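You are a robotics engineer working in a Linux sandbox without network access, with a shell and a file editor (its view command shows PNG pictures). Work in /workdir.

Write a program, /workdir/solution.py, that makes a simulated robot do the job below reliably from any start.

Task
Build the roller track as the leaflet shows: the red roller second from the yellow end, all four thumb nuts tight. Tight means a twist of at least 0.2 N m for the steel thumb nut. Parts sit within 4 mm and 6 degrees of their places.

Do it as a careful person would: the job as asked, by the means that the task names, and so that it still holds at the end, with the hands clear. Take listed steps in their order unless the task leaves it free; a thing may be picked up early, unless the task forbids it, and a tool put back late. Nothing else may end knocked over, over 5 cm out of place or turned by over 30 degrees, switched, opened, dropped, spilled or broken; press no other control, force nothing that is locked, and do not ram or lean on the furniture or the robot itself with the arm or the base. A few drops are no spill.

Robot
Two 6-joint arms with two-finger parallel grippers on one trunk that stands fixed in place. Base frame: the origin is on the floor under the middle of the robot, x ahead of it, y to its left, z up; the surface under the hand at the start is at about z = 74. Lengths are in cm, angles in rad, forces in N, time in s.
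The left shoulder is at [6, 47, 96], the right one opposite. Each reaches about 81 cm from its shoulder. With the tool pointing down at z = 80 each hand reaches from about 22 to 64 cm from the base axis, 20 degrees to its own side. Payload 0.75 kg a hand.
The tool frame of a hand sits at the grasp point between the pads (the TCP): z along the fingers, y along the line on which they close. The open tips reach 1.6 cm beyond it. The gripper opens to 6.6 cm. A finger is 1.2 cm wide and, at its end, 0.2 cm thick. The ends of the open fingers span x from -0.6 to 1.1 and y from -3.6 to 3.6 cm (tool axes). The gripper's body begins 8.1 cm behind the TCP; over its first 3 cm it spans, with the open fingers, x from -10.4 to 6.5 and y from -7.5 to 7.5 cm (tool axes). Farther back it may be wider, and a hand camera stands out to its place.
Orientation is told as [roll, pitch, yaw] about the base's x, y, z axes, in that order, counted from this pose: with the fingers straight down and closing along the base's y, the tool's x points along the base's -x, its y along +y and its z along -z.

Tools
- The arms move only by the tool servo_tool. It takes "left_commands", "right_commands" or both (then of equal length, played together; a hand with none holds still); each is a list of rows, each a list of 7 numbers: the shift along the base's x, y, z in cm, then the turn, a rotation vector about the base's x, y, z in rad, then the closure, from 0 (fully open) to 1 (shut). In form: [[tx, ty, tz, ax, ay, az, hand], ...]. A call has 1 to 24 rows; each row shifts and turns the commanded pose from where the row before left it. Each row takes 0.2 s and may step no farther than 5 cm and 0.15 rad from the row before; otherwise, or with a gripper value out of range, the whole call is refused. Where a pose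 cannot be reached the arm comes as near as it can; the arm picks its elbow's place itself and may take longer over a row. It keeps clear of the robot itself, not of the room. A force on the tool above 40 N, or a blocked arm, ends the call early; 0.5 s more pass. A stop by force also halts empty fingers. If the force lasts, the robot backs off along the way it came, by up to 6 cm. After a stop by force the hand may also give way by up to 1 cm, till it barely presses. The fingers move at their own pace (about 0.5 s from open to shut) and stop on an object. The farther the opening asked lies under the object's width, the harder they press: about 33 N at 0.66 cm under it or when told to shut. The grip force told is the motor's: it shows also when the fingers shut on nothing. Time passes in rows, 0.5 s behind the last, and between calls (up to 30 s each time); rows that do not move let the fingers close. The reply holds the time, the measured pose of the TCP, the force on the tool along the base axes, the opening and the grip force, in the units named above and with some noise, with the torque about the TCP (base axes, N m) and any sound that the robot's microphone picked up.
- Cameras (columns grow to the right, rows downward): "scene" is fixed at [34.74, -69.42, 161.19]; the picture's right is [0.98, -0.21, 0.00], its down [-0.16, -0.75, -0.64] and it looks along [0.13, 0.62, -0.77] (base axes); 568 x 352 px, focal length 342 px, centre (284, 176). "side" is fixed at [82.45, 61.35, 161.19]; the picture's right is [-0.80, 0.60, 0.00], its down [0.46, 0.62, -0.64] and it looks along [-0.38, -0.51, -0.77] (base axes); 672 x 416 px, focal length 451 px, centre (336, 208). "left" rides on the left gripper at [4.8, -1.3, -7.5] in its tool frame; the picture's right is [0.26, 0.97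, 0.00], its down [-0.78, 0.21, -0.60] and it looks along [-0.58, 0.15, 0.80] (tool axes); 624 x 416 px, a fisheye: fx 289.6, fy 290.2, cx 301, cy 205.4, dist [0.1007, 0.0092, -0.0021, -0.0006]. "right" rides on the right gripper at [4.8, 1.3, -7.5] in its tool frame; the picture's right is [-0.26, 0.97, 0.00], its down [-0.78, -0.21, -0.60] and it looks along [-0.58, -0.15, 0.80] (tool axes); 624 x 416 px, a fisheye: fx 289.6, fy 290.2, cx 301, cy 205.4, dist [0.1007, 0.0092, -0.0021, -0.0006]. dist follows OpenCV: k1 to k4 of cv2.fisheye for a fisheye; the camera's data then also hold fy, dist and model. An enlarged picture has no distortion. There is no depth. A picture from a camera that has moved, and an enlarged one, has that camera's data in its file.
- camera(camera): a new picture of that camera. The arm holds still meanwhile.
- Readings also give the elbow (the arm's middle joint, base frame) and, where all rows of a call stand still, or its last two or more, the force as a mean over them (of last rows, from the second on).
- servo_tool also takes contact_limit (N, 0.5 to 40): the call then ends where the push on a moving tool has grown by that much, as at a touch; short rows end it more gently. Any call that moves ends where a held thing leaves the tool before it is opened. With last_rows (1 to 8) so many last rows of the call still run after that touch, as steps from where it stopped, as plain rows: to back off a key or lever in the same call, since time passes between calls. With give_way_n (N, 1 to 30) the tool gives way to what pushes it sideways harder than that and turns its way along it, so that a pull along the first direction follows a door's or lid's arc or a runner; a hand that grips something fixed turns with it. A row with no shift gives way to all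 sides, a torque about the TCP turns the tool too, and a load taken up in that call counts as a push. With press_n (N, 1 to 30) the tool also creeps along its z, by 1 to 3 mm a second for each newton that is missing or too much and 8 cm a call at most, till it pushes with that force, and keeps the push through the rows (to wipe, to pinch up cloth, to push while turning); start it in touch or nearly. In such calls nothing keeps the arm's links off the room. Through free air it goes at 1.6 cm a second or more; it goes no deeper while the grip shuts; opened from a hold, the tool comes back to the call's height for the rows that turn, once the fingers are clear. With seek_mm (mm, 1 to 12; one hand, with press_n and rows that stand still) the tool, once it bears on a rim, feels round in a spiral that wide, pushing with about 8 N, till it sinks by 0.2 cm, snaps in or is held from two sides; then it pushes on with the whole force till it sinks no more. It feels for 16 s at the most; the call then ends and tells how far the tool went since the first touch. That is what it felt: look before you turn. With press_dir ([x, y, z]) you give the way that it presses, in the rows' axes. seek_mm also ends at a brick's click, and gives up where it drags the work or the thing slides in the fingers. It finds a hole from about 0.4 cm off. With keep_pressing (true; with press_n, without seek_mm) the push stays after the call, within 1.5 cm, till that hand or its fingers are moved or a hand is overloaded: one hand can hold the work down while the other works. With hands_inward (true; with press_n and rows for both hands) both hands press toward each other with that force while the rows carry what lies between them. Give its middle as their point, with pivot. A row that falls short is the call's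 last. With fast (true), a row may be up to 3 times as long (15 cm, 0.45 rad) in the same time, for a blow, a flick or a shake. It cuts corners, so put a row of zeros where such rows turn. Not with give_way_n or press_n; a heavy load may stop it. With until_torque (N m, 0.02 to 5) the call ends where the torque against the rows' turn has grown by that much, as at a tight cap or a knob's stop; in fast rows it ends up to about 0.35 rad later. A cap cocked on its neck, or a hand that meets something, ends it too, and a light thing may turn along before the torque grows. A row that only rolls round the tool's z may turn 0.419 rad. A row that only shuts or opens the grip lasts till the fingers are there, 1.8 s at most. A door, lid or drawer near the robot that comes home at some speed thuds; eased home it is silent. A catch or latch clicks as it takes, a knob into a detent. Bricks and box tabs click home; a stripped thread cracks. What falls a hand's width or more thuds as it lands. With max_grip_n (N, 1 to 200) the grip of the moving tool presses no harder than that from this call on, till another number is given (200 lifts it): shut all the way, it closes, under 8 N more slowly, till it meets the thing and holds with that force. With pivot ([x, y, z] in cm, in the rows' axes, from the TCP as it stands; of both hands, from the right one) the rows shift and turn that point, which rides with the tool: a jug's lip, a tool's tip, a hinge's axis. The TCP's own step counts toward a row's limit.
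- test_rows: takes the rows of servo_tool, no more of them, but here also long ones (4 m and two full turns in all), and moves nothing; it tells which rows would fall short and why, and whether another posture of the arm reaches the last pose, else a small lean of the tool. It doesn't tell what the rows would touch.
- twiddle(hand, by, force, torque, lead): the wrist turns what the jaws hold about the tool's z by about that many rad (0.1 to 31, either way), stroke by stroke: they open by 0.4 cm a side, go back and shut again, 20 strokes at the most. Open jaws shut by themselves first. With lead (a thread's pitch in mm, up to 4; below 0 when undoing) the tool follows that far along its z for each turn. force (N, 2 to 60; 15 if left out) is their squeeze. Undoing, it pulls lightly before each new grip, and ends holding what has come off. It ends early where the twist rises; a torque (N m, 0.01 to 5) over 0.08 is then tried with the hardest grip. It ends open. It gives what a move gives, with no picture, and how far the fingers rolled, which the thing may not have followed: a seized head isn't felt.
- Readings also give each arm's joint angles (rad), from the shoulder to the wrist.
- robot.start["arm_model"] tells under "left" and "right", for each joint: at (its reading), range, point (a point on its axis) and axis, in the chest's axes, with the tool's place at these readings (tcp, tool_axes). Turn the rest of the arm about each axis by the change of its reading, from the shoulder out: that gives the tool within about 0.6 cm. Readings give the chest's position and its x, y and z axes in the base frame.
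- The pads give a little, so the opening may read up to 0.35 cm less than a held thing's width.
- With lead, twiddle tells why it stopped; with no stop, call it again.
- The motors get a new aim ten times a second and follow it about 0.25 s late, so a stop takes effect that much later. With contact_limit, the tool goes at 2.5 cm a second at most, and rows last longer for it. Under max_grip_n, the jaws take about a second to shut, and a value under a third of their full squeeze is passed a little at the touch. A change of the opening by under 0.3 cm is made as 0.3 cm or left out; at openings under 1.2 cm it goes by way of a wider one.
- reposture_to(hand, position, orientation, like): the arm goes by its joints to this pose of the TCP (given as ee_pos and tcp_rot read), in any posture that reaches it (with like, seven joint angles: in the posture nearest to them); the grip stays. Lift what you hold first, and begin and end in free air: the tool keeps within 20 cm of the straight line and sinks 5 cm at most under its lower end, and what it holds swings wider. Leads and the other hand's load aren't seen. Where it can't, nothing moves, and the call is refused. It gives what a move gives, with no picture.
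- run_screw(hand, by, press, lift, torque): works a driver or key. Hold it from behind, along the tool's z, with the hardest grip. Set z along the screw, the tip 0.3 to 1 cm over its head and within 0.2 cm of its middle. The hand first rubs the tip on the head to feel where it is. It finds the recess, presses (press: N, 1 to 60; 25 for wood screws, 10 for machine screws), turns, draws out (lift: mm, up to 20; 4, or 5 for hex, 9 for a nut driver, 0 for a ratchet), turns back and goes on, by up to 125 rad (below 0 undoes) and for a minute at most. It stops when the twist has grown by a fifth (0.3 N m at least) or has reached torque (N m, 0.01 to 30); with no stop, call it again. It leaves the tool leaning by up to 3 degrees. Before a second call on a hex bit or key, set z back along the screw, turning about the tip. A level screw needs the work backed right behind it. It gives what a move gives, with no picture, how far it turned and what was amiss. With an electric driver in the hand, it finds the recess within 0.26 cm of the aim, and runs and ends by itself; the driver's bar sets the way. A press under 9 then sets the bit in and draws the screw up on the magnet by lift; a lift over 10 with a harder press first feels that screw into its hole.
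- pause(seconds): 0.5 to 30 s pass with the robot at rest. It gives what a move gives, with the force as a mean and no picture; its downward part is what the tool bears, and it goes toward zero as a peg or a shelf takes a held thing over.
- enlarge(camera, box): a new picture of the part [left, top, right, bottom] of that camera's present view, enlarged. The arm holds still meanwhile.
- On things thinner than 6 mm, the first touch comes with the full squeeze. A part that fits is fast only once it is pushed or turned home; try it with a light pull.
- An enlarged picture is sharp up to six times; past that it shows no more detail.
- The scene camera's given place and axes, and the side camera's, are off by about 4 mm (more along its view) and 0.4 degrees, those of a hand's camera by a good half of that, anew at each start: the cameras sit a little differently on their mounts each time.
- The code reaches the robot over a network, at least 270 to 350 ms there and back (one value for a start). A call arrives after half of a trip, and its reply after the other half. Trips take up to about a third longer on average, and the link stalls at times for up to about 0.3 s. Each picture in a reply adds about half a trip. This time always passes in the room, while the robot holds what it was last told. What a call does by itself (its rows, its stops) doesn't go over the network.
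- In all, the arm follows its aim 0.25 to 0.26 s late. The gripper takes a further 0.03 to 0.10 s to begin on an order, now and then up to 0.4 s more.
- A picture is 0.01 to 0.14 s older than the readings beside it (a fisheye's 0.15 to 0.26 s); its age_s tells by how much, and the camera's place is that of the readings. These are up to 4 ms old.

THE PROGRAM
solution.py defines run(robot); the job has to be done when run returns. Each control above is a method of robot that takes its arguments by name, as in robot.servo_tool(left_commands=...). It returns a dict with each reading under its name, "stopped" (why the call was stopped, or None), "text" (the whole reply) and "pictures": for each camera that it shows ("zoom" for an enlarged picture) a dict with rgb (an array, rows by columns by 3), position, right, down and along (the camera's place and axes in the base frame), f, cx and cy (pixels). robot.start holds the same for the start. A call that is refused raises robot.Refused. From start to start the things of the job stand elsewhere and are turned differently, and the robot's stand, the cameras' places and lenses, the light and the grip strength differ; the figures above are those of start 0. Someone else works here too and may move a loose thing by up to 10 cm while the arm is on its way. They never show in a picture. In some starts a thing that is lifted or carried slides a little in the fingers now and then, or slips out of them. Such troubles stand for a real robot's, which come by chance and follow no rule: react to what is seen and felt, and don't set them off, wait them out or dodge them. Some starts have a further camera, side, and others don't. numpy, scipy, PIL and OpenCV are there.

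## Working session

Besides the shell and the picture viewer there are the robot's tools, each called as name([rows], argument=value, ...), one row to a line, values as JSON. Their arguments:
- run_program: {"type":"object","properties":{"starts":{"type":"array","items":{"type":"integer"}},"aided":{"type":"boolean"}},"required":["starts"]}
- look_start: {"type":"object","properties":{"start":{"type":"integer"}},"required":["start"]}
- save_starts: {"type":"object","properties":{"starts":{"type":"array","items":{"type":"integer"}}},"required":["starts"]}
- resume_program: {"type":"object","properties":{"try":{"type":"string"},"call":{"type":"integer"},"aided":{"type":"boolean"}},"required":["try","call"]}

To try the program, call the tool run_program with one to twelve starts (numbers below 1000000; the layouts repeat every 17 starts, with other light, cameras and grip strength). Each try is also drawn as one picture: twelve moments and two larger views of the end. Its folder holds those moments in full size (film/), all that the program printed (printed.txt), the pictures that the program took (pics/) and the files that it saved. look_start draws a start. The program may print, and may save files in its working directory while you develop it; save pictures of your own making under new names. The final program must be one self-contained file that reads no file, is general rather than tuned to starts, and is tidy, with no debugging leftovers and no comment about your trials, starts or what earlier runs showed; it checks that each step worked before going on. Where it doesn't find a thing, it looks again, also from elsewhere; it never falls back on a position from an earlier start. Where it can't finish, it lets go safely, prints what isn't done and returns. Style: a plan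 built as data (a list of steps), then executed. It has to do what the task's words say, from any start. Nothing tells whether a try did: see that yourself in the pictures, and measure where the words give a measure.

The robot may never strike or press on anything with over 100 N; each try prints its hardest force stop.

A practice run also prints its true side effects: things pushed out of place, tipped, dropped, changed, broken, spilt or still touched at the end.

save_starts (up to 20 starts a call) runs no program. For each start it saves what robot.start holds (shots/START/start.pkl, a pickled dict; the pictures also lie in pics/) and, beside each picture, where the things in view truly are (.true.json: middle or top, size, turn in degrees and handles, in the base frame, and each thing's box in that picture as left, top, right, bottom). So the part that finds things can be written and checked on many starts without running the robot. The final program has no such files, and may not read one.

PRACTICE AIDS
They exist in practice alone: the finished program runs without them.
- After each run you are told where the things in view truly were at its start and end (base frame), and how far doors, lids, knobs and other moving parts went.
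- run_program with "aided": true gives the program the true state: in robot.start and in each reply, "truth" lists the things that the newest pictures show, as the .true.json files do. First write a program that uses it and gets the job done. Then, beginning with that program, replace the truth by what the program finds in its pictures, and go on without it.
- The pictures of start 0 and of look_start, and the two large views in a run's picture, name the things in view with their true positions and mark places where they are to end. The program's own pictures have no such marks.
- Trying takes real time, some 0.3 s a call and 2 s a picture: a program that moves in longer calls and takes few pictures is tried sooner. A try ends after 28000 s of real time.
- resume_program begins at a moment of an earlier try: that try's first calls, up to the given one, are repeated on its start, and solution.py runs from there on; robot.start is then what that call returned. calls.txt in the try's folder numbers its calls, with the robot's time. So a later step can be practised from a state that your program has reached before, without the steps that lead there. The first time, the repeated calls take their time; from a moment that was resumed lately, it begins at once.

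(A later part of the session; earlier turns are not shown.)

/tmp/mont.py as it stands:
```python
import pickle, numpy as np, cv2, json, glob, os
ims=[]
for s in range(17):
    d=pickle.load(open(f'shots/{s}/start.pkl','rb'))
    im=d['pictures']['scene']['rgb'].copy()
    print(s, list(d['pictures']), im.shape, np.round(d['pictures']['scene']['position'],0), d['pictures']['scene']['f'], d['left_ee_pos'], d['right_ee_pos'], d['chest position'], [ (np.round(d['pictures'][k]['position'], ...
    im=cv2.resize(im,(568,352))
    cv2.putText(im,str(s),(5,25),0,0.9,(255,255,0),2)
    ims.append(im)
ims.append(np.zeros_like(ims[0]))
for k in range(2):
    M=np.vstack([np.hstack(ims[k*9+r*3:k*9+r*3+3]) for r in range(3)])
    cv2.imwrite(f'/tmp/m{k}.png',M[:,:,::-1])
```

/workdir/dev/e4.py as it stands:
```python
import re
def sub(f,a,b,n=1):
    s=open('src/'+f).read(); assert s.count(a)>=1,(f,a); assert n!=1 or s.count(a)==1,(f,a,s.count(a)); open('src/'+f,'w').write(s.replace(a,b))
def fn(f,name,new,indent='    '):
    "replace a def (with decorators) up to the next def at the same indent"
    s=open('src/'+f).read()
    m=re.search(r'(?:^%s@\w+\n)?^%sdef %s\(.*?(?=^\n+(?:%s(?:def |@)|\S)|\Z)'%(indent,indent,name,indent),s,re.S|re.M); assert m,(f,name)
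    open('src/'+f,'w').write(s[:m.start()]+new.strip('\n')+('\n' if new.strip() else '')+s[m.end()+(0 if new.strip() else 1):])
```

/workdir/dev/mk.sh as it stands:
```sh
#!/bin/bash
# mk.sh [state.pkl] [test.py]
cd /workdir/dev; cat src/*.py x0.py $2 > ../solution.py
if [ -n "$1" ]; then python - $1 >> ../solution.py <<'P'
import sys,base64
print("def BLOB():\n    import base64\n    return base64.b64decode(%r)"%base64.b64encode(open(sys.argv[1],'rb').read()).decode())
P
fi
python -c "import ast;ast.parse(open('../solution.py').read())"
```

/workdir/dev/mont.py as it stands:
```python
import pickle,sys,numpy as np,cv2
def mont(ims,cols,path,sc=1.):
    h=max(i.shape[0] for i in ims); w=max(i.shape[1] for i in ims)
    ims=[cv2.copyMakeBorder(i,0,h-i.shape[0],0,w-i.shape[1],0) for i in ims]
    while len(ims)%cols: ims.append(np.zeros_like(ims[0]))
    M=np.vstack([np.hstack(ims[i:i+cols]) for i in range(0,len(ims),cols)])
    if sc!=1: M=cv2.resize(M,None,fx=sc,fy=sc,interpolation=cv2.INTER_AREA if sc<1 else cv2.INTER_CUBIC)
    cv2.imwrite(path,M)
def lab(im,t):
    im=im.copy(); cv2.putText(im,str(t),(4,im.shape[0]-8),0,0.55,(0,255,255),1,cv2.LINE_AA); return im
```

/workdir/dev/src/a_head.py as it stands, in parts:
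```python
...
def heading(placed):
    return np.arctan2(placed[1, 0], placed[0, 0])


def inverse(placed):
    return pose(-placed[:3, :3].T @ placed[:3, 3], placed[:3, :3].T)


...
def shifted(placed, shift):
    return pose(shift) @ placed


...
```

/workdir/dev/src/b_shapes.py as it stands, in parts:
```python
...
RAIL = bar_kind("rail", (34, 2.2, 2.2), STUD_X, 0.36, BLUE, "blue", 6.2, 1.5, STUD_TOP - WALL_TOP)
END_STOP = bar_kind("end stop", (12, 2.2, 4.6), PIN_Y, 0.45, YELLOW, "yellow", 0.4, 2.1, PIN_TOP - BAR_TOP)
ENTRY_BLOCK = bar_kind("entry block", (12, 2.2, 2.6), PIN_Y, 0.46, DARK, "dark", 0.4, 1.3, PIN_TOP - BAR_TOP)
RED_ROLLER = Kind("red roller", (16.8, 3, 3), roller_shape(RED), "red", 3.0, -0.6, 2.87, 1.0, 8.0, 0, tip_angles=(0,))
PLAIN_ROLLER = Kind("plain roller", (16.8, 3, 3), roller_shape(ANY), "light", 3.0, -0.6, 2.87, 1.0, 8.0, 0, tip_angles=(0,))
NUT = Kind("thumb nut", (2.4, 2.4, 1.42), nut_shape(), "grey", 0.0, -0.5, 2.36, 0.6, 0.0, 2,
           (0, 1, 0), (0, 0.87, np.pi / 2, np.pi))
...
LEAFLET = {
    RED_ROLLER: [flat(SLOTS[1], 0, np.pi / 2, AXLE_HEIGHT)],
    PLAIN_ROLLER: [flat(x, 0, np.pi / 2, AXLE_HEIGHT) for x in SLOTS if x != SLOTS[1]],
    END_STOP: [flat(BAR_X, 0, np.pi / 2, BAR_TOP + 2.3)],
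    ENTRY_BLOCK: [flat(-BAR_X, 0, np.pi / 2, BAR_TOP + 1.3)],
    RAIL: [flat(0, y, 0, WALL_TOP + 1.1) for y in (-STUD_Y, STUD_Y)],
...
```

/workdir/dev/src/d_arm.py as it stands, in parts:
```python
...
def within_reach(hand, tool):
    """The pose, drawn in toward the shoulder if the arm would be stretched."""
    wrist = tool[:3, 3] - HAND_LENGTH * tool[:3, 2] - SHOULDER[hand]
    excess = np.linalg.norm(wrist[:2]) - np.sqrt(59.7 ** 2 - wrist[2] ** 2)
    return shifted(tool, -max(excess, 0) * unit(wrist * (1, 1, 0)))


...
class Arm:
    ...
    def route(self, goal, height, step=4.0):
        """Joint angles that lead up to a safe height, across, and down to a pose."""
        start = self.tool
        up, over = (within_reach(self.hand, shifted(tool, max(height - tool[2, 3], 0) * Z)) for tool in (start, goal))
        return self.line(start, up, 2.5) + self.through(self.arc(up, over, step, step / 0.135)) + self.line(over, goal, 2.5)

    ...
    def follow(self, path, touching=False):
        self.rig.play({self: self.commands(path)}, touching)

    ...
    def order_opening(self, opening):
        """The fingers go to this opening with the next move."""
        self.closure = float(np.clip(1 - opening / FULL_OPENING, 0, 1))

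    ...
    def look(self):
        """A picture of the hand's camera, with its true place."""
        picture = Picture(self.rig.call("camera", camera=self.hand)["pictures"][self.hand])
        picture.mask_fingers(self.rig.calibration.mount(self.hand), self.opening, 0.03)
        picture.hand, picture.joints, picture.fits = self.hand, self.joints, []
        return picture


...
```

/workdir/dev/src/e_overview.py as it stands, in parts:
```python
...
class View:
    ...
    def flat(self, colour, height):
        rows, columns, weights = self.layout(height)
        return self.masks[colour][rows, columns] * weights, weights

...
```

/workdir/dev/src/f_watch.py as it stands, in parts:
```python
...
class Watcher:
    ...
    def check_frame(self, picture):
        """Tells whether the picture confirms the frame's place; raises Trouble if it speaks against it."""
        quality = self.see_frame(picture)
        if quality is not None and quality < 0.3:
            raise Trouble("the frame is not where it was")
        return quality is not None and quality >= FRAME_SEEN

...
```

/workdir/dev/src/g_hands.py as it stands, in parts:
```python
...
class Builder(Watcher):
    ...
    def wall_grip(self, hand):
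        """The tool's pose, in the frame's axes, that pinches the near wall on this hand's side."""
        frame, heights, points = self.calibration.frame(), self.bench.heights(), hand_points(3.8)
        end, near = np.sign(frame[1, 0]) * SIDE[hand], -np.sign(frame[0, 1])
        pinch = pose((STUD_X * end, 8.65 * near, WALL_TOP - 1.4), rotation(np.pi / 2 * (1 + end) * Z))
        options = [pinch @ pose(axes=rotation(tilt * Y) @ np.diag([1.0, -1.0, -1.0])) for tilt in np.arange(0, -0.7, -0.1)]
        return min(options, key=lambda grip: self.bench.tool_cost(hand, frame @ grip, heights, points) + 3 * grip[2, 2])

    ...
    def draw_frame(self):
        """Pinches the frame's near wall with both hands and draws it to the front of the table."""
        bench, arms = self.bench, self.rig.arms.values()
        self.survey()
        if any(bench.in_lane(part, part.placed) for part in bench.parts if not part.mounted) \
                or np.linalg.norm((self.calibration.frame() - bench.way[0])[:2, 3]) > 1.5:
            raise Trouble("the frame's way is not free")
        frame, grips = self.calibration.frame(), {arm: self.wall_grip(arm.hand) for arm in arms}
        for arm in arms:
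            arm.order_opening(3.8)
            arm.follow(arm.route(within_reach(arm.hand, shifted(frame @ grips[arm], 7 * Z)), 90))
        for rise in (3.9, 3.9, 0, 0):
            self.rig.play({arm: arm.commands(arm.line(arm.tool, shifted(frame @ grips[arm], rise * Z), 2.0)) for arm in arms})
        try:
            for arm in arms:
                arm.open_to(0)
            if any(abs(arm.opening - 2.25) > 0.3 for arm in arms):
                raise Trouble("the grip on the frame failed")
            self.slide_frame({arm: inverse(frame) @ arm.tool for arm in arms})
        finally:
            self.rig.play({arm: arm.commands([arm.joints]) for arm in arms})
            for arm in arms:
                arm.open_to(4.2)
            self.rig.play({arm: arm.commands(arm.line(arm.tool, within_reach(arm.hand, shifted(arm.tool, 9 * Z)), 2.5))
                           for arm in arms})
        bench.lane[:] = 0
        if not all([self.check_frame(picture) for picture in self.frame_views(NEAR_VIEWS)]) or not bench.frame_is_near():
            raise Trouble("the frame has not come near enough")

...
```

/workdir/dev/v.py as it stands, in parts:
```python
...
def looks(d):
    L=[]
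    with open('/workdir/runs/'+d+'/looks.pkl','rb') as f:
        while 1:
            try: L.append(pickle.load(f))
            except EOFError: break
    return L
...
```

View /workdir/runs/022_start408/film.png

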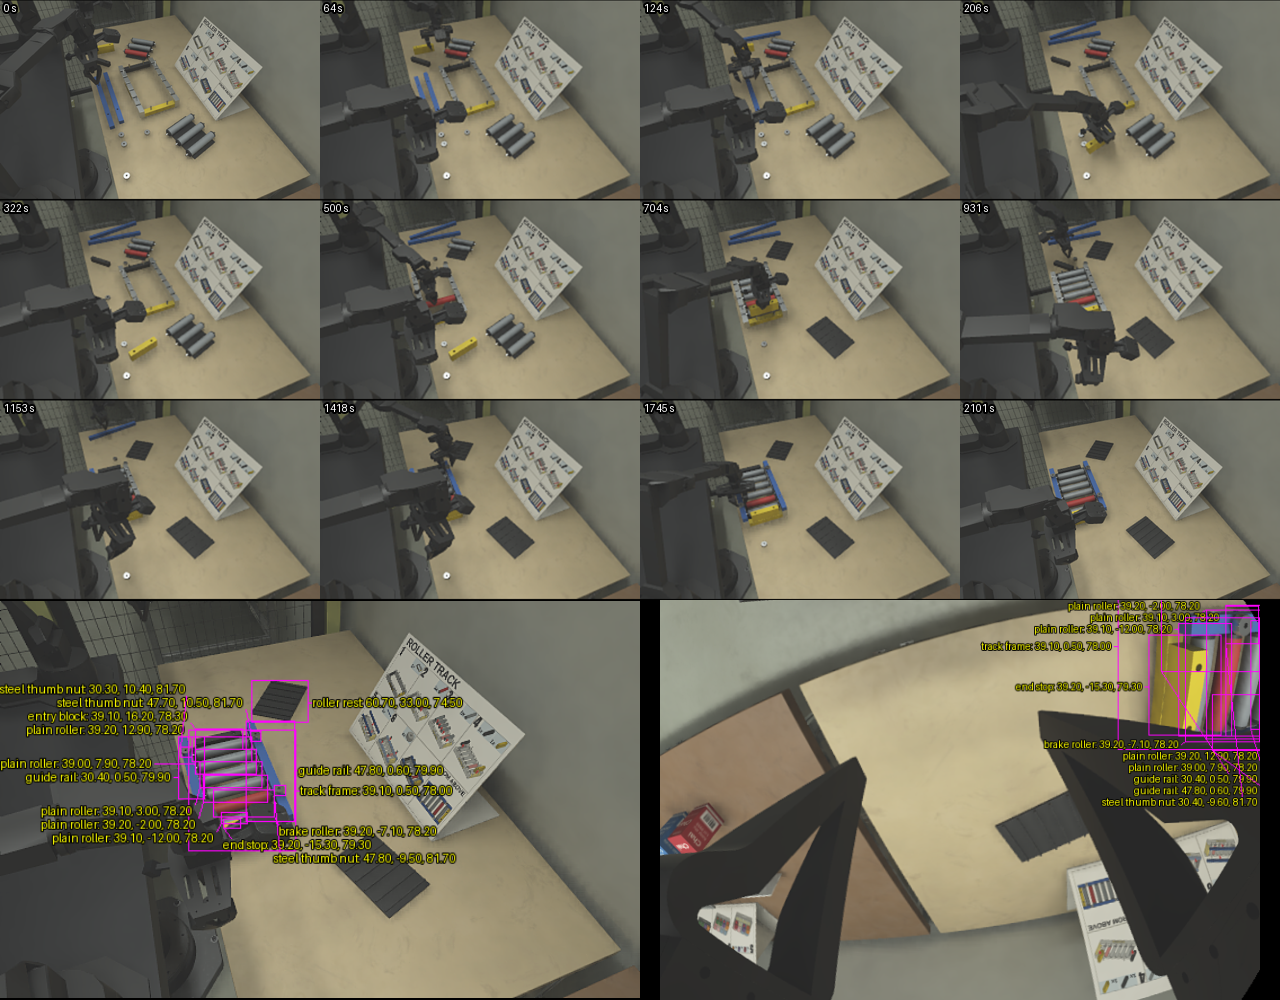

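```bash
cd /workdir/runs; ls 022_start408 | head -20; for d in 022_*; do echo == $d; grep -E "snug" $d/report.txt | cut -c14-150; done
```

```text
calls.txt
film
film.png
looks.pkl
pics
printed.txt
report.txt
solution.py
state_0037.pkl
state_0078.pkl
state_0117.pkl
state_0194.pkl
state_0247.pkl
state_0280.pkl
state_0304.pkl
state_0328.pkl
state_0351.pkl
state_0374.pkl
state_0399.pkl
state_0424.pkl
== 022_start404
  snug [0.0, 0.28, 0.25, 0.21, 0.18, 0.09, 0.13, 0.05, 0.06, 0.16, 0.2, 0.32, 0.23] 25.7 2.38
  snug [0.0, 0.15, 0.19, 0.13, 0.1, 0.07, 0.06, 0.19, 0.22, 0.3, 0.31] 25.9 2.35
  snug [0.0, 0.01, 0.12, 0.23, 0.25, 0.31, 0.33] 25.8 2.35
  snug [0.0, 0.06, 0.1, 0.15, 0.16, 0.06, 0.05, 0.11, 0.2, 0.24, 0.25, 0.25, 0.22] 25.9 2.38
== 022_start405
  snug [0.0, 0.25, 0.19, 0.12, 0.04, 0.16, 0.22, 0.25, 0.41, 0.28] 32.7 2.36
  snug [0.0, 0.13, 0.07, 0.14, 0.18, 0.21, 0.26, 0.29, 0.31] 33.2 2.34
  snug [0.0, 0.1, 0.07, 0.08, 0.13, 0.16, 0.27, 0.25, 0.29, 0.38] 33.0 2.35
  snug [0.0, 0.16, 0.09, 0.1, 0.06, 0.15, 0.25, 0.27, 0.24, 0.33, 0.25, 0.29, 0.25] 33.3 2.38
== 022_start406
  snug [0.0, 0.23, 0.26, 0.22, 0.15, 0.22, 0.04, 0.09, 0.01, 0.2, 0.26, 0.22, 0.35] 32.9 2.36
  snug [0.0, 0.13, 0.32, 0.3] 32.7 2.35
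  snug [0.0, 0.14, 0.21, 0.22, 0.3, 0.31] 32.9 2.36
  snug [0.0, 0.13, 0.2, 0.22, 0.28, 0.24, 0.22, 0.19, 0.15, 0.15, 0.1, 0.02, 0.12] 33.3 2.33
  snug [0.0, 0.21, 0.3, 0.37] 33.1 2.35
== 022_start407
  snug [0.0, 0.05, 0.06, 0.15, 0.19, 0.23, 0.12, 0.14, 0.11, 0.05, 0.02, 0.06, 0.1] 21.0 2.35
  snug [0.0, 0.13, -0.03, 0.11, 0.2, 0.29, 0.26, 0.15, 0.16, 0.19, 0.03, -0.03, 0.06] 21.7 2.35
  snug [0.0, 0.14, 0.28, 0.25, 0.17, 0.17, 0.15, 0.14, 0.12, 0.05, 0.11, 0.17, 0.24] 21.7 2.34
  snug [0.0, 0.09, 0.14, 0.17, 0.22, 0.13, 0.14, 0.14, 0.1, 0.05, 0.02, 0.04, 0.14] 22.0 2.35
  snug [0.0, 0.05, 0.05, 0.11, 0.21, 0.29, 0.16, 0.08, 0.21, 0.05, 0.01, -0.04, 0.04] 22.0 2.35
  snug [0.0, 0.04, 0.03, 0.1, 0.15, 0.17, 0.14, 0.16, 0.12, 0.11, 0.08, 0.06, 0.09] 21.5 2.35
  snug [0.0, 0.12, 0.02, -0.05, 0.17, 0.16, 0.17, 0.36, 0.31] 21.9 2.38
  snug [0.0, 0.05, 0.14, 0.14, 0.2, 0.26, 0.18, 0.21, 0.2, 0.13, 0.09, 0.09, 0.11] 22.2 2.35
  snug [0.0, 0.13, 0.03, 0.05, 0.09, 0.14, 0.27, 0.2, 0.17, 0.18, 0.13, 0.09, 0.03] 22.5 2.37
  snug [0.0, 0.09, 0.13, 0.08, 0.03, 0.17, 0.3, 0.28] 21.8 2.37
== 022_start408
  snug [0.0, 0.08, 0.17, 0.06, 0.06, 0.08, 0.12, 0.27, 0.25, 0.24, 0.15, 0.08, 0.12] 24.1 2.4
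  snug [0.0, 0.08, 0.12, 0.17, 0.11, 0.2, 0.22, 0.21, 0.26, 0.16, 0.17, 0.13, 0.06] 24.2 2.38
  snug [0.0, 0.11, 0.14, 0.12, 0.07, 0.04, 0.15, 0.23, 0.29, 0.19, 0.18, 0.13, 0.1] 24.0 2.4
  snug [0.0, 0.04, 0.22, 0.16, 0.22, 0.27, 0.17, 0.17, 0.2, 0.06, 0.12, -0.02, 0.12] 24.3 2.35
  snug [0.0, 0.12, 0.06, 0.08, 0.18, 0.22, 0.27, 0.21, 0.18, 0.18, 0.09, 0.08, 0.07] 24.0 2.35
  snug [0.0, 0.07, 0.08, 0.05, 0.09, 0.21, 0.24, 0.23, 0.17, 0.17, 0.12, 0.1, 0.02] 23.8 2.35
  snug [0.0, 0.22, 0.16, 0.17, 0.25, 0.07, 0.16, 0.08, 0.03, 0.06, 0.11, 0.2, 0.22] 24.2 2.35
  snug [0.0, 0.17, 0.19, 0.26, 0.23, 0.19, 0.2, 0.14, 0.1, 0.0, 0.13, 0.19, 0.25] 23.3 2.35
== 022_start409
  snug [0.0, 0.2, 0.14, 0.11, 0.04, 0.16, 0.21, 0.33, 0.42] 33.2 2.32
  snug [0.0, 0.18, 0.21, 0.14, 0.16, 0.06, 0.18, 0.13, 0.18, 0.06, 0.19, 0.13, 0.18] 32.7 2.35
  snug [0.0, 0.05, 0.07, 0.27, 0.36] 32.6 2.32
  snug [0.0, 0.05, 0.17, 0.2, 0.29, 0.28] 32.9 2.32
  snug [0.0, 0.0, 0.0, 0.01, 0.03, 0.05, 0.14, 0.13, 0.19, 0.24, 0.31, 0.33] 32.5 2.32
== 022_start410
  snug [0.0, 0.23, 0.18, 0.13, 0.17, 0.21, 0.28, 0.37] 32.7 2.35
  snug [0.0, 0.1, 0.09, 0.09, 0.08, 0.14, 0.16, 0.18, 0.23, 0.27, 0.27] 32.3 2.33
  snug [0.0, 0.18, 0.19, 0.2, 0.26, 0.28, 0.31] 31.9 2.35
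  snug [0.0, 0.08, 0.28, 0.24, 0.33, 0.39] 31.6 2.33
== 022_start411
  snug [0.0, 0.17, 0.13, 0.07, 0.08, 0.16, 0.23, 0.34, 0.31] 33.2 2.34
  snug [0.0, 0.09, 0.23, 0.15, 0.17, 0.24, 0.26, 0.32, 0.36] 32.7 2.34
  snug [0.0, 0.1, 0.03, 0.07, 0.24, 0.25, 0.33, 0.33] 33.1 2.34
  snug [0.0, 0.21, 0.25, 0.31, 0.4] 33.1 2.34
== 022_start412
  snug [0.0, 0.17, 0.19, 0.08, 0.05, 0.03, 0.06, 0.1, 0.18, 0.23, 0.17, 0.24, 0.15] 26.6 2.39
  snug [0.0, 0.19, 0.17, 0.11, 0.15, 0.07, 0.02, 0.11, 0.1, 0.18, 0.25, 0.2, 0.14] 27.0 2.39
  snug [0.0, 0.25, 0.21, 0.23, 0.13, 0.1, 0.06, 0.03, 0.03, 0.15, 0.16, 0.24, 0.16] 27.5 2.39
  snug [0.0, 0.16, 0.23, 0.23, 0.19, 0.16, 0.13, 0.04, 0.02, 0.07, 0.14, 0.33, 0.23] 26.8 2.36
  snug [0.0, 0.08, 0.15, 0.07, 0.14, 0.09, 0.04, 0.17, 0.15, 0.24, 0.24, 0.3, 0.26] 27.6 2.36
  snug [0.0, 0.19, 0.16, 0.13, 0.07, 0.07, -0.04, 0.13, 0.13, 0.22, 0.21, 0.23, 0.1] 26.6 2.39
  snug [0.0, 0.27, 0.19, 0.19, 0.16, 0.12, 0.07, 0.03, 0.07, 0.18, 0.26, 0.25, 0.28] 27.2 2.39
  snug [0.0, 0.07, 0.12, 0.12, 0.17, 0.2, 0.2, 0.32, 0.28] 27.3 2.36
== 022_start413
  snug [0.0, 0.22, 0.28, 0.24, 0.23, 0.22, 0.12, 0.02, 0.13, 0.17, 0.21, 0.34, 0.28] 32.9 2.36
  snug [0.0, 0.17, 0.16, 0.15, 0.05, 0.05, 0.02, 0.19, 0.26, 0.27, 0.29] 32.8 2.34
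  snug [0.0, 0.16, 0.27, 0.35] 32.9 2.34
  snug [0.0, 0.24, 0.27, 0.19, 0.21, 0.11, 0.03, 0.09, 0.18, 0.26, 0.29, 0.28] 32.8 2.36
== 022_start414
  snug [0.0, 0.15, 0.19, 0.21, 0.36, 0.39] 32.5 2.33
  snug [0.0, 0.1, 0.15, 0.21, 0.21, 0.32, 0.29] 32.9 2.39
  snug [0.0, 0.08, 0.07, 0.13, 0.07, 0.15, 0.36, 0.39] 31.7 2.33
  snug [0.0, 0.12, 0.08, 0.04, 0.13, 0.17, 0.21, 0.28, 0.27] 32.7 2.33
== 022_start415
  snug [0.0, 0.31, 0.25, 0.24, 0.19, 0.17, 0.16, 0.15, 0.29, 0.35] 32.9 2.34
  snug [0.0, 0.1, 0.17, 0.29, 0.27] 32.6 2.31
  snug [0.0, 0.16, 0.19, 0.23, 0.39, 0.43] 32.5 2.34
  snug [0.0, 0.07, 0.08, 0.08, 0.29, 0.32] 33.0 2.34
```

```bash
cd /workdir/dev; cat > y2.py <<'E'
from q4 import *
import re
NAMES={'guide rail':RAIL,'end stop':END_STOP,'entry block':ENTRY_BLOCK,'brake roller':RED_ROLLER,'plain roller':PLAIN_ROLLER,'steel thumb nut':NUT}
for d in sorted(glob.glob('/workdir/runs/%s_*'%sys.argv[1])):
    L=looks(d.split('/')[-1]); worst={}
    for m in L[-6:]:
        T=m['truth'] or []; fr=[t for t in T if t['name']=='track frame']
        if not fr: continue
        F=flat(*fr[0]['centre'][:2],np.radians(fr[0]['turn_deg'] if 'turn_deg' in fr[0] else fr[0]['turn']))
        for t in T:
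            k=NAMES.get(t['name'])
            if k:
                e=min(np.linalg.norm((F@s)[:3,3]-t['centre']) for s in LEAFLET[k]); worst[k.name]=max(worst.get(k.name,0),e)
    print(d[-3:],{k:round(float(v),2) for k,v in worst.items()})
print(T[0])
E
python y2.py 022; cd ../runs; cat 022_*/report.txt | grep NOTE | cut -c13- | sed 's/[0-9.]\+/N/g' | cut -c1-170 | sort | uniq -c | sort -rn | head -20; cat 022_*/report.txt | grep insert | awk '{k=$4" "$5; if($4=="rail"){k="rail "$5" "$6} else {k=k" "$6" "$7}; c[k]++} END{for(k in c) print k,c[k]}' | sort
```

```text
     24 NOTE stopped in row N (right hand): the torque grew by the amount asked; the commanded pose is now the measured one
     24 NOTE stopped in row N (left hand): the torque grew by the amount asked; the commanded pose is now the measured one
      4 NOTE stopped in row N (left hand): the held thing left the tool; the commanded pose is now the measured one
      1 NOTE stopped in row N (right hand): the held thing left the tool; the commanded pose is now the measured one
end stop -0.1 0.2 12
end stop 1.5 0.2 12
end stop 1.5 0.28 4
entry block -0.1 0.2 12
entry block 1.5 0.2 12
entry block 1.5 0.28 7
entry block 1.5 0.35 2
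plain roller -0.1 0.2 60
plain roller -0.1 0.28 4
plain roller 0.3 0.2 60
plain roller 0.3 0.28 9
plain roller 0.3 0.35 2
rail -0.1 0.2 24
rail -0.1 0.28 1
rail 2.6 0.2 24
rail 2.6 0.28 9
rail 2.6 0.35 4
red roller -0.1 0.2 12
red roller -0.1 0.28 4
red roller 0.3 0.2 14
red roller 0.3 0.28 4
red roller 0.3 0.35 2
red roller 0.3 0.42 2
red roller 0.3 None 2
thumb nut -0.1 0.2 48
thumb nut -0.1 0.28 9Traceback (most recent call last):
  File "/workdir/dev/y2.py", line 9, in <module>
    F=flat(*fr[0]['centre'][:2],np.radians(fr[0]['turn_deg'] if 'turn_deg' in fr[0] else fr[0]['turn']))
                                                                                         ~~~~~^^^^^^^^
KeyError: 'turn'
```

```bash
cd /workdir/dev; python - <<'E'
from v import looks
L=looks('022_start408'); print(L[-1]['truth'][0])
E
cd ../runs; grep -l "red roller 0.3 None" 022_*/report.txt; grep -h -B12 -A3 "red roller 0.3 None" 022_*/report.txt | cut -c1-200
```

```text
{'name': 'track frame', 'centre': [39.1, 0.5, 78.0], 'size': [34.0, 19.6, 8.1], 'yaw': -90.0, 'tilt': 0, 'foot_top_z': [74.0, 82.1]}
022_start412/report.txt
022_start414/report.txt
 261  486.1   held red roller q 0.94 n 77 [-0.1  0.   0.2  0.  -1.1  0.2] [-2.7 -0.   1.6] holes 1.00
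 261  486.1   frame left q 0.77 n 178 [-0.1 -0.1  0.2 -0.7 -0.6  1. ]
 267  492.6   held red roller q 0.94 n 77 [ 0.1  0.  -0.   0.   0.9  0.2] [-2.7 -0.   1.6] holes 1.00
 269  494.5   held red roller q 0.87 n 77 [-0.  -0.   0.1 -0.  -0.5 -0.3] [-2.7 -0.   1.6] holes 1.00
 269  494.5    insert red roller 0.3 0.2 0.63 [ 0.1 -2.4] [-3.9 20.1 12.8  3.5 -8.4 -4.8]
 271  499.3   held red roller q 0.90 n 77 [ 0.   0.  -0.  -0.   2.4 -0.5] [-2.7 -0.   1.6] holes 1.00
 271  499.3    insert red roller 0.3 0.28 0.52 [0.2 1.1] [  1.8  24.8 -11.3  -4.2   8.2  -0.6]
 273  504.4   held red roller q 0.94 n 77 [ 0.   0.  -0.1 -0.  -7.4 -0.9] [-2.7 -0.   1.5] holes 1.00
 273  504.4    insert red roller 0.3 0.35 0.58 [0.5 0.3] [ 3.5 21.8 -5.3 -6.9  2.6  5. ]
 275  509.4   held red roller q 0.90 n 77 [ -0.   -0.    0.1  -0.1 -11.5  -2. ] [-2.7 -0.   1.5] holes 1.00
 275  509.4    insert red roller 0.3 0.42 0.72 [-0.4  0. ] [  1.7  26.5 -12.7  -3.    7.3   3.8]
 277  514.4   held red roller q 0.92 n 78 [ -0.    0.   -0.   -0.  -18.   -1.5] [-2.7  0.   1.5] holes 1.00
 277  514.4    insert red roller 0.3 None 0.81 [ 1.3 -0.4] [ 2.5 22.  -3.9 -1.9  3.8  0.7]
 277  514.4    carry 3 [87. 87. 87.]
 279  518.5   held red roller q 0.90 n 78 [ 0.  -0.  -0.1  0.   1.1  0.3] [-2.7  0.   1.5] holes 1.00
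 279  518.5   frame left q 0.78 n 178 [ 0.1 -0.1 -0.2 -1.7 -1.  -1.6]
--
 347  608.7   held red roller q 0.92 n 79 [-0.  -0.   0.1 -0.  -0.6 -0. ] [-2.8  0.   1.7] holes 1.00
 347  608.7   frame left q 0.78 n 176 [ 0.4 -0.7  0.7 -1.  -0.9 -1. ]
 353  614.7   held red roller q 0.90 n 79 [-0.   0.1  0.1  0.   0.4  0.5] [-2.8  0.   1.7] holes 1.00
 355  616.5   held red roller q 0.92 n 79 [-0.   0.   0.1  0.  -0.2  0.1] [-2.8  0.   1.7] holes 1.00
 355  616.5    insert red roller 0.3 0.2 0.72 [ 1.8 -1.2] [ 2.3 26.3  0.7  2.   2.1  2.8]
 357  621.3   held red roller q 0.90 n 79 [ 0.   0.  -0.1  0.   0.9  0. ] [-2.8  0.   1.7] holes 1.00
 357  621.3    insert red roller 0.3 0.28 0.51 [-0.8  1. ] [ 2.5 23.2 -9.2  0.1  2.8  4.9]
 359  626.1   held red roller q 0.90 n 79 [ 0.  -0.  -0.   0.  -4.6  0.9] [-2.8  0.   1.7] holes 1.00
 359  626.1    insert red roller 0.3 0.35 0.46 [2.  0.1] [  4.9  21.7 -12.3   2.1  11.9   7.1]
 361  631.2   held red roller q 0.90 n 79 [-0.  -0.   0.   0.  -3.4  0.8] [-2.8  0.   1.7] holes 1.00
 361  631.2    insert red roller 0.3 0.42 0.57 [-0.3  0.4] [  5.2  26.4 -16.1  -0.1  10.1   7.1]
 363  636.1   held red roller q 0.90 n 79 [ 0.1 -0.  -0.1  0.  -8.4  1.3] [-2.8  0.   1.7] holes 1.00
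 363  636.1    insert red roller 0.3 None 0.6 [-1.2 -0. ] [  1.3  26.  -17.3   6.5   9.2  -2.4]
 363  636.1    carry 3 [87.3 87.4 87.4]
 365  640.2   held red roller q 0.89 n 79 [-0.  -0.   0.   0.  -0.3  0.3] [-2.8  0.   1.7] holes 1.00
 365  640.2   frame left q 0.78 n 163 [-0.5 -0.5  0.1 -1.3  0.8 -0. ]
```

```bash
cd /workdir/dev; sed -i "s/np.radians(fr\[0\]\['turn_deg'\].*/np.radians(fr[0]['yaw']))/" y2.py; python y2.py 022 | head -12; cat > y3.py <<'E'
from q4 import *
d=sys.argv[1]; a,b=map(int,sys.argv[2:4]); name=sys.argv[4]
for m in looks(d):
    if a<=m['call']<=b:
        tool=m['camera']@inverse(m['mount']); h=[p for p in m['parts'] if p[2] is not None]
        fr=[t for t in m['truth'] if t['name']=='track frame'][0]
        s='%d frame %s %.1f bel %s %.1f'%(m['call'],fr['centre'][:2],fr['yaw'],m['frame'][:2,3],np.degrees(heading(m['frame'])))
        if h:
            P=tool@h[0][2]; t=min((t for t in m['truth'] if t['name']==name),key=lambda t:np.linalg.norm(t['centre']-P[:3,3]),default=None)
            if t: s+=' | part %s %s tilt %s bel %s %.1f %.1f'%(t['centre'],t['yaw'],t['tilt'],P[:3,3],np.degrees(heading(P)),np.degrees(P[2,0]))
        print(s)
E
python y3.py 022_start412 255 295 "brake roller"; python y3.py 022_start414 345 380 "brake roller"; python v.py 022_start412:261,269,277+022_start414:347,355,363 3 0.8
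```

```text
404 {'plain roller': 0.23, 'red roller': 0.05, 'rail': 0.1, 'end stop': 0.0, 'entry block': 0.0, 'thumb nut': 0.01}
405 {'plain roller': 0.24, 'red roller': 0.09, 'rail': 0.18, 'end stop': 0.1, 'entry block': 0.08, 'thumb nut': 0.06}
406 {'plain roller': 0.17, 'red roller': 0.2, 'rail': 0.27, 'end stop': 0.08, 'entry block': 0.2, 'thumb nut': 0.17}
407 {'plain roller': 0.14, 'red roller': 0.27, 'rail': 0.11, 'end stop': 0.12, 'entry block': 0.02, 'thumb nut': 0.06}
408 {'plain roller': 0.15, 'red roller': 0.15, 'rail': 0.1, 'end stop': 0.1, 'entry block': 0.1, 'thumb nut': 0.14}
409 {'plain roller': 0.23, 'red roller': 0.11, 'rail': 0.1, 'end stop': 0.1, 'entry block': 0.1, 'thumb nut': 0.01}
410 {'plain roller': 0.21, 'red roller': 0.05, 'rail': 0.14, 'end stop': 0.1, 'entry block': 0.1, 'thumb nut': 0.1}
411 {'plain roller': 0.22, 'red roller': 0.09, 'rail': 0.15, 'end stop': 0.1, 'entry block': 0.2, 'thumb nut': 0.09}
412 {'plain roller': 0.23, 'red roller': 0.15, 'rail': 0.1, 'end stop': 0.2, 'entry block': 0.14, 'thumb nut': 0.14}
413 {'plain roller': 0.15, 'red roller': 0.11, 'rail': 0.22, 'end stop': 0.14, 'entry block': 0.2, 'thumb nut': 0.14}
414 {'plain roller': 0.11, 'red roller': 0.11, 'rail': 0.1, 'end stop': 0.1, 'entry block': 0.2, 'thumb nut': 0.14}
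415 {'plain roller': 0.15, 'red roller': 0.15, 'rail': 0.2, 'end stop': 0.14, 'entry block': 0.1, 'thumb nut': 0.14}
258 frame [38.7, 0.2] -89.0 bel [38.78  0.14] -89.2 | part [55.0, 34.5, 76.1] -88.0 tilt 1 bel [54.98 34.55 76.18] 3.0 0.1
261 frame [38.7, 0.2] -89.0 bel [38.78  0.14] -89.2 | part [38.6, -7.2, 80.7] -90.0 tilt 10 bel [38.75 -7.24 80.79] 0.6 -0.1
267 frame [38.7, 0.2] -89.0 bel [38.79  0.15] -89.2 | part [38.7, -7.4, 79.5] -89.0 tilt 10 bel [38.86 -7.39 79.53] 0.8 0.1
269 frame [38.7, 0.2] -89.0 bel [38.79  0.15] -89.2 | part [38.8, -7.6, 79.0] -89.0 tilt 11 bel [38.9  -7.59 79.05] 0.8 0.2
271 frame [38.7, 0.2] -89.0 bel [38.79  0.15] -89.2 | part [38.8, -7.2, 79.0] -89.0 tilt 11 bel [38.91 -7.24 78.97] 1.0 0.2
273 frame [38.7, 0.2] -89.0 bel [38.79  0.15] -89.2 | part [38.8, -7.3, 79.0] -89.0 tilt 11 bel [38.95 -7.34 78.95] 0.8 0.0
275 frame [38.7, 0.2] -89.0 bel [38.79  0.15] -89.2 | part [38.7, -7.4, 78.9] -89.0 tilt 11 bel [38.85 -7.36 79.03] 0.7 0.2
277 frame [38.7, 0.2] -89.0 bel [38.79  0.15] -89.2 | part [38.9, -7.4, 79.1] -89.0 tilt 11 bel [39.02 -7.41 79.03] 0.9 0.3
279 frame [38.7, 0.2] -89.0 bel [38.79  0.15] -89.2 | part [38.8, -7.4, 81.7] -89.0 tilt 11 bel [38.93 -7.46 81.76] 1.1 1.9
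281 frame [38.7, 0.2] -89.0 bel [38.79  0.15] -89.3 | part [38.8, -7.3, 79.6] -89.0 tilt 10 bel [38.96 -7.35 79.59] 0.8 0.1
283 frame [38.7, 0.2] -89.0 bel [38.79  0.15] -89.3 | part [38.8, -7.4, 78.6] -89.0 tilt 10 bel [38.92 -7.41 78.62] 0.9 -0.1
285 frame [38.7, 0.2] -89.0 bel [38.79  0.15] -89.3 | part [38.8, -7.4, 78.2] -89.0 tilt 11 bel [38.97 -7.4  78.17] 0.8 0.1
290 frame [38.7, 0.2] -89.0 bel [38.79  0.15] -89.3
293 frame [38.7, 0.2] -89.0 bel [38.78  0.16] -89.2
347 frame [38.8, -0.1] -90.0 bel [38.06  0.08] -89.8 | part [38.6, -7.5, 80.4] -90.0 tilt 12 bel [37.89 -7.33 80.5 ] 0.6 -0.5
353 frame [38.8, -0.1] -90.0 bel [38.06  0.08] -89.8 | part [38.8, -7.6, 79.6] -90.0 tilt 11 bel [38.07 -7.41 79.63] 0.2 -0.2
355 frame [38.8, -0.1] -90.0 bel [38.06  0.08] -89.8 | part [39.0, -7.7, 79.1] -90.0 tilt 11 bel [38.27 -7.54 79.09] 0.2 0.6
357 frame [38.8, -0.1] -90.0 bel [38.06  0.08] -89.8 | part [38.7, -7.5, 78.9] -90.0 tilt 11 bel [38.02 -7.32 78.92] 0.1 0.3
359 frame [38.8, -0.1] -90.0 bel [38.06  0.08] -89.8 | part [39.0, -7.6, 78.8] -90.0 tilt 11 bel [38.29 -7.41 78.78] 0.1 0.5
361 frame [38.8, -0.1] -90.0 bel [38.06  0.08] -89.8 | part [38.7, -7.6, 78.9] -90.0 tilt 11 bel [38.06 -7.38 78.93] 0.1 0.4
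363 frame [38.8, -0.1] -90.0 bel [38.06  0.08] -89.8 | part [38.7, -7.6, 78.9] -90.0 tilt 11 bel [37.97 -7.43 78.87] 0.3 0.6
365 frame [38.8, -0.1] -90.0 bel [38.06  0.08] -89.8 | part [39.0, -7.7, 81.3] -89.0 tilt 11 bel [38.26 -7.45 81.31] 1.1 0.4
370 frame [38.8, -0.1] -90.0 bel [38.04  0.11] -89.8 | part [38.8, -7.7, 79.6] -90.0 tilt 11 bel [38.09 -7.46 79.62] 0.3 0.0
372 frame [38.8, -0.1] -90.0 bel [38.04  0.11] -89.8 | part [38.8, -7.6, 78.6] -90.0 tilt 11 bel [38.07 -7.42 78.71] 0.3 -0.0
374 frame [38.8, -0.1] -90.0 bel [38.04  0.11] -89.8 | part [38.8, -7.6, 78.4] -90.0 tilt 11 bel [38.1  -7.46 78.41] 0.3 0.1
379 frame [38.8, -0.1] -90.0 bel [38.04  0.11] -89.8
```

View /tmp/v.png

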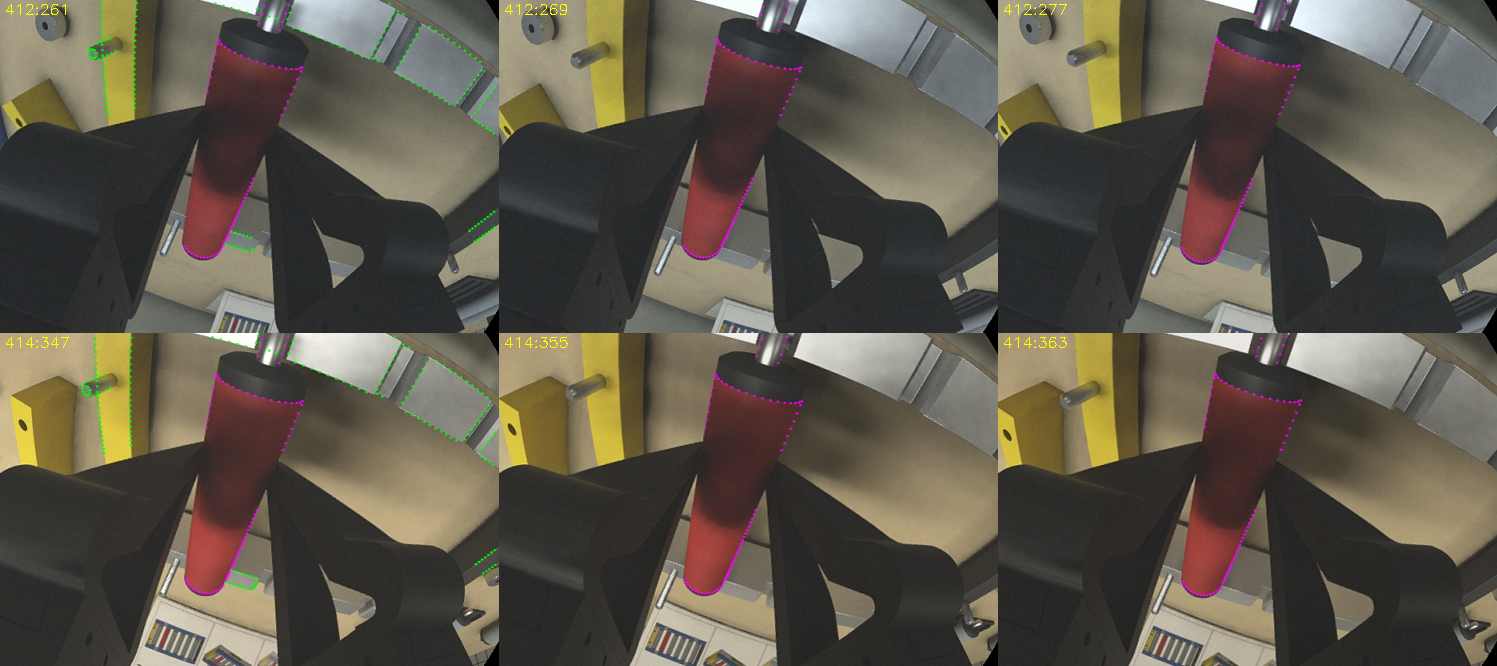

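```bash
cd /workdir/dev; cat > p.py <<'E'
from e4 import *
sub('g_hands.py','''        frame, grips = self.calibration.frame(), {arm: self.wall_grip(arm.hand) for arm in arms}
        for arm in arms:
            arm.order_opening(3.8)
            arm.follow(arm.route(within_reach(arm.hand, shifted(frame @ grips[arm], 7 * Z)), 90))
''','''        grips = {arm: self.wall_grip(arm.hand) for arm in arms}
        for arm in arms:
            arm.order_opening(3.8)
            arm.follow(arm.route(within_reach(arm.hand, shifted(self.calibration.frame() @ grips[arm], 7 * Z)), 90))
            self.check_frame(arm.look())
        frame = self.calibration.frame()
''')
E
python p.py; ./mk.sh
```

```text
(no output)
```

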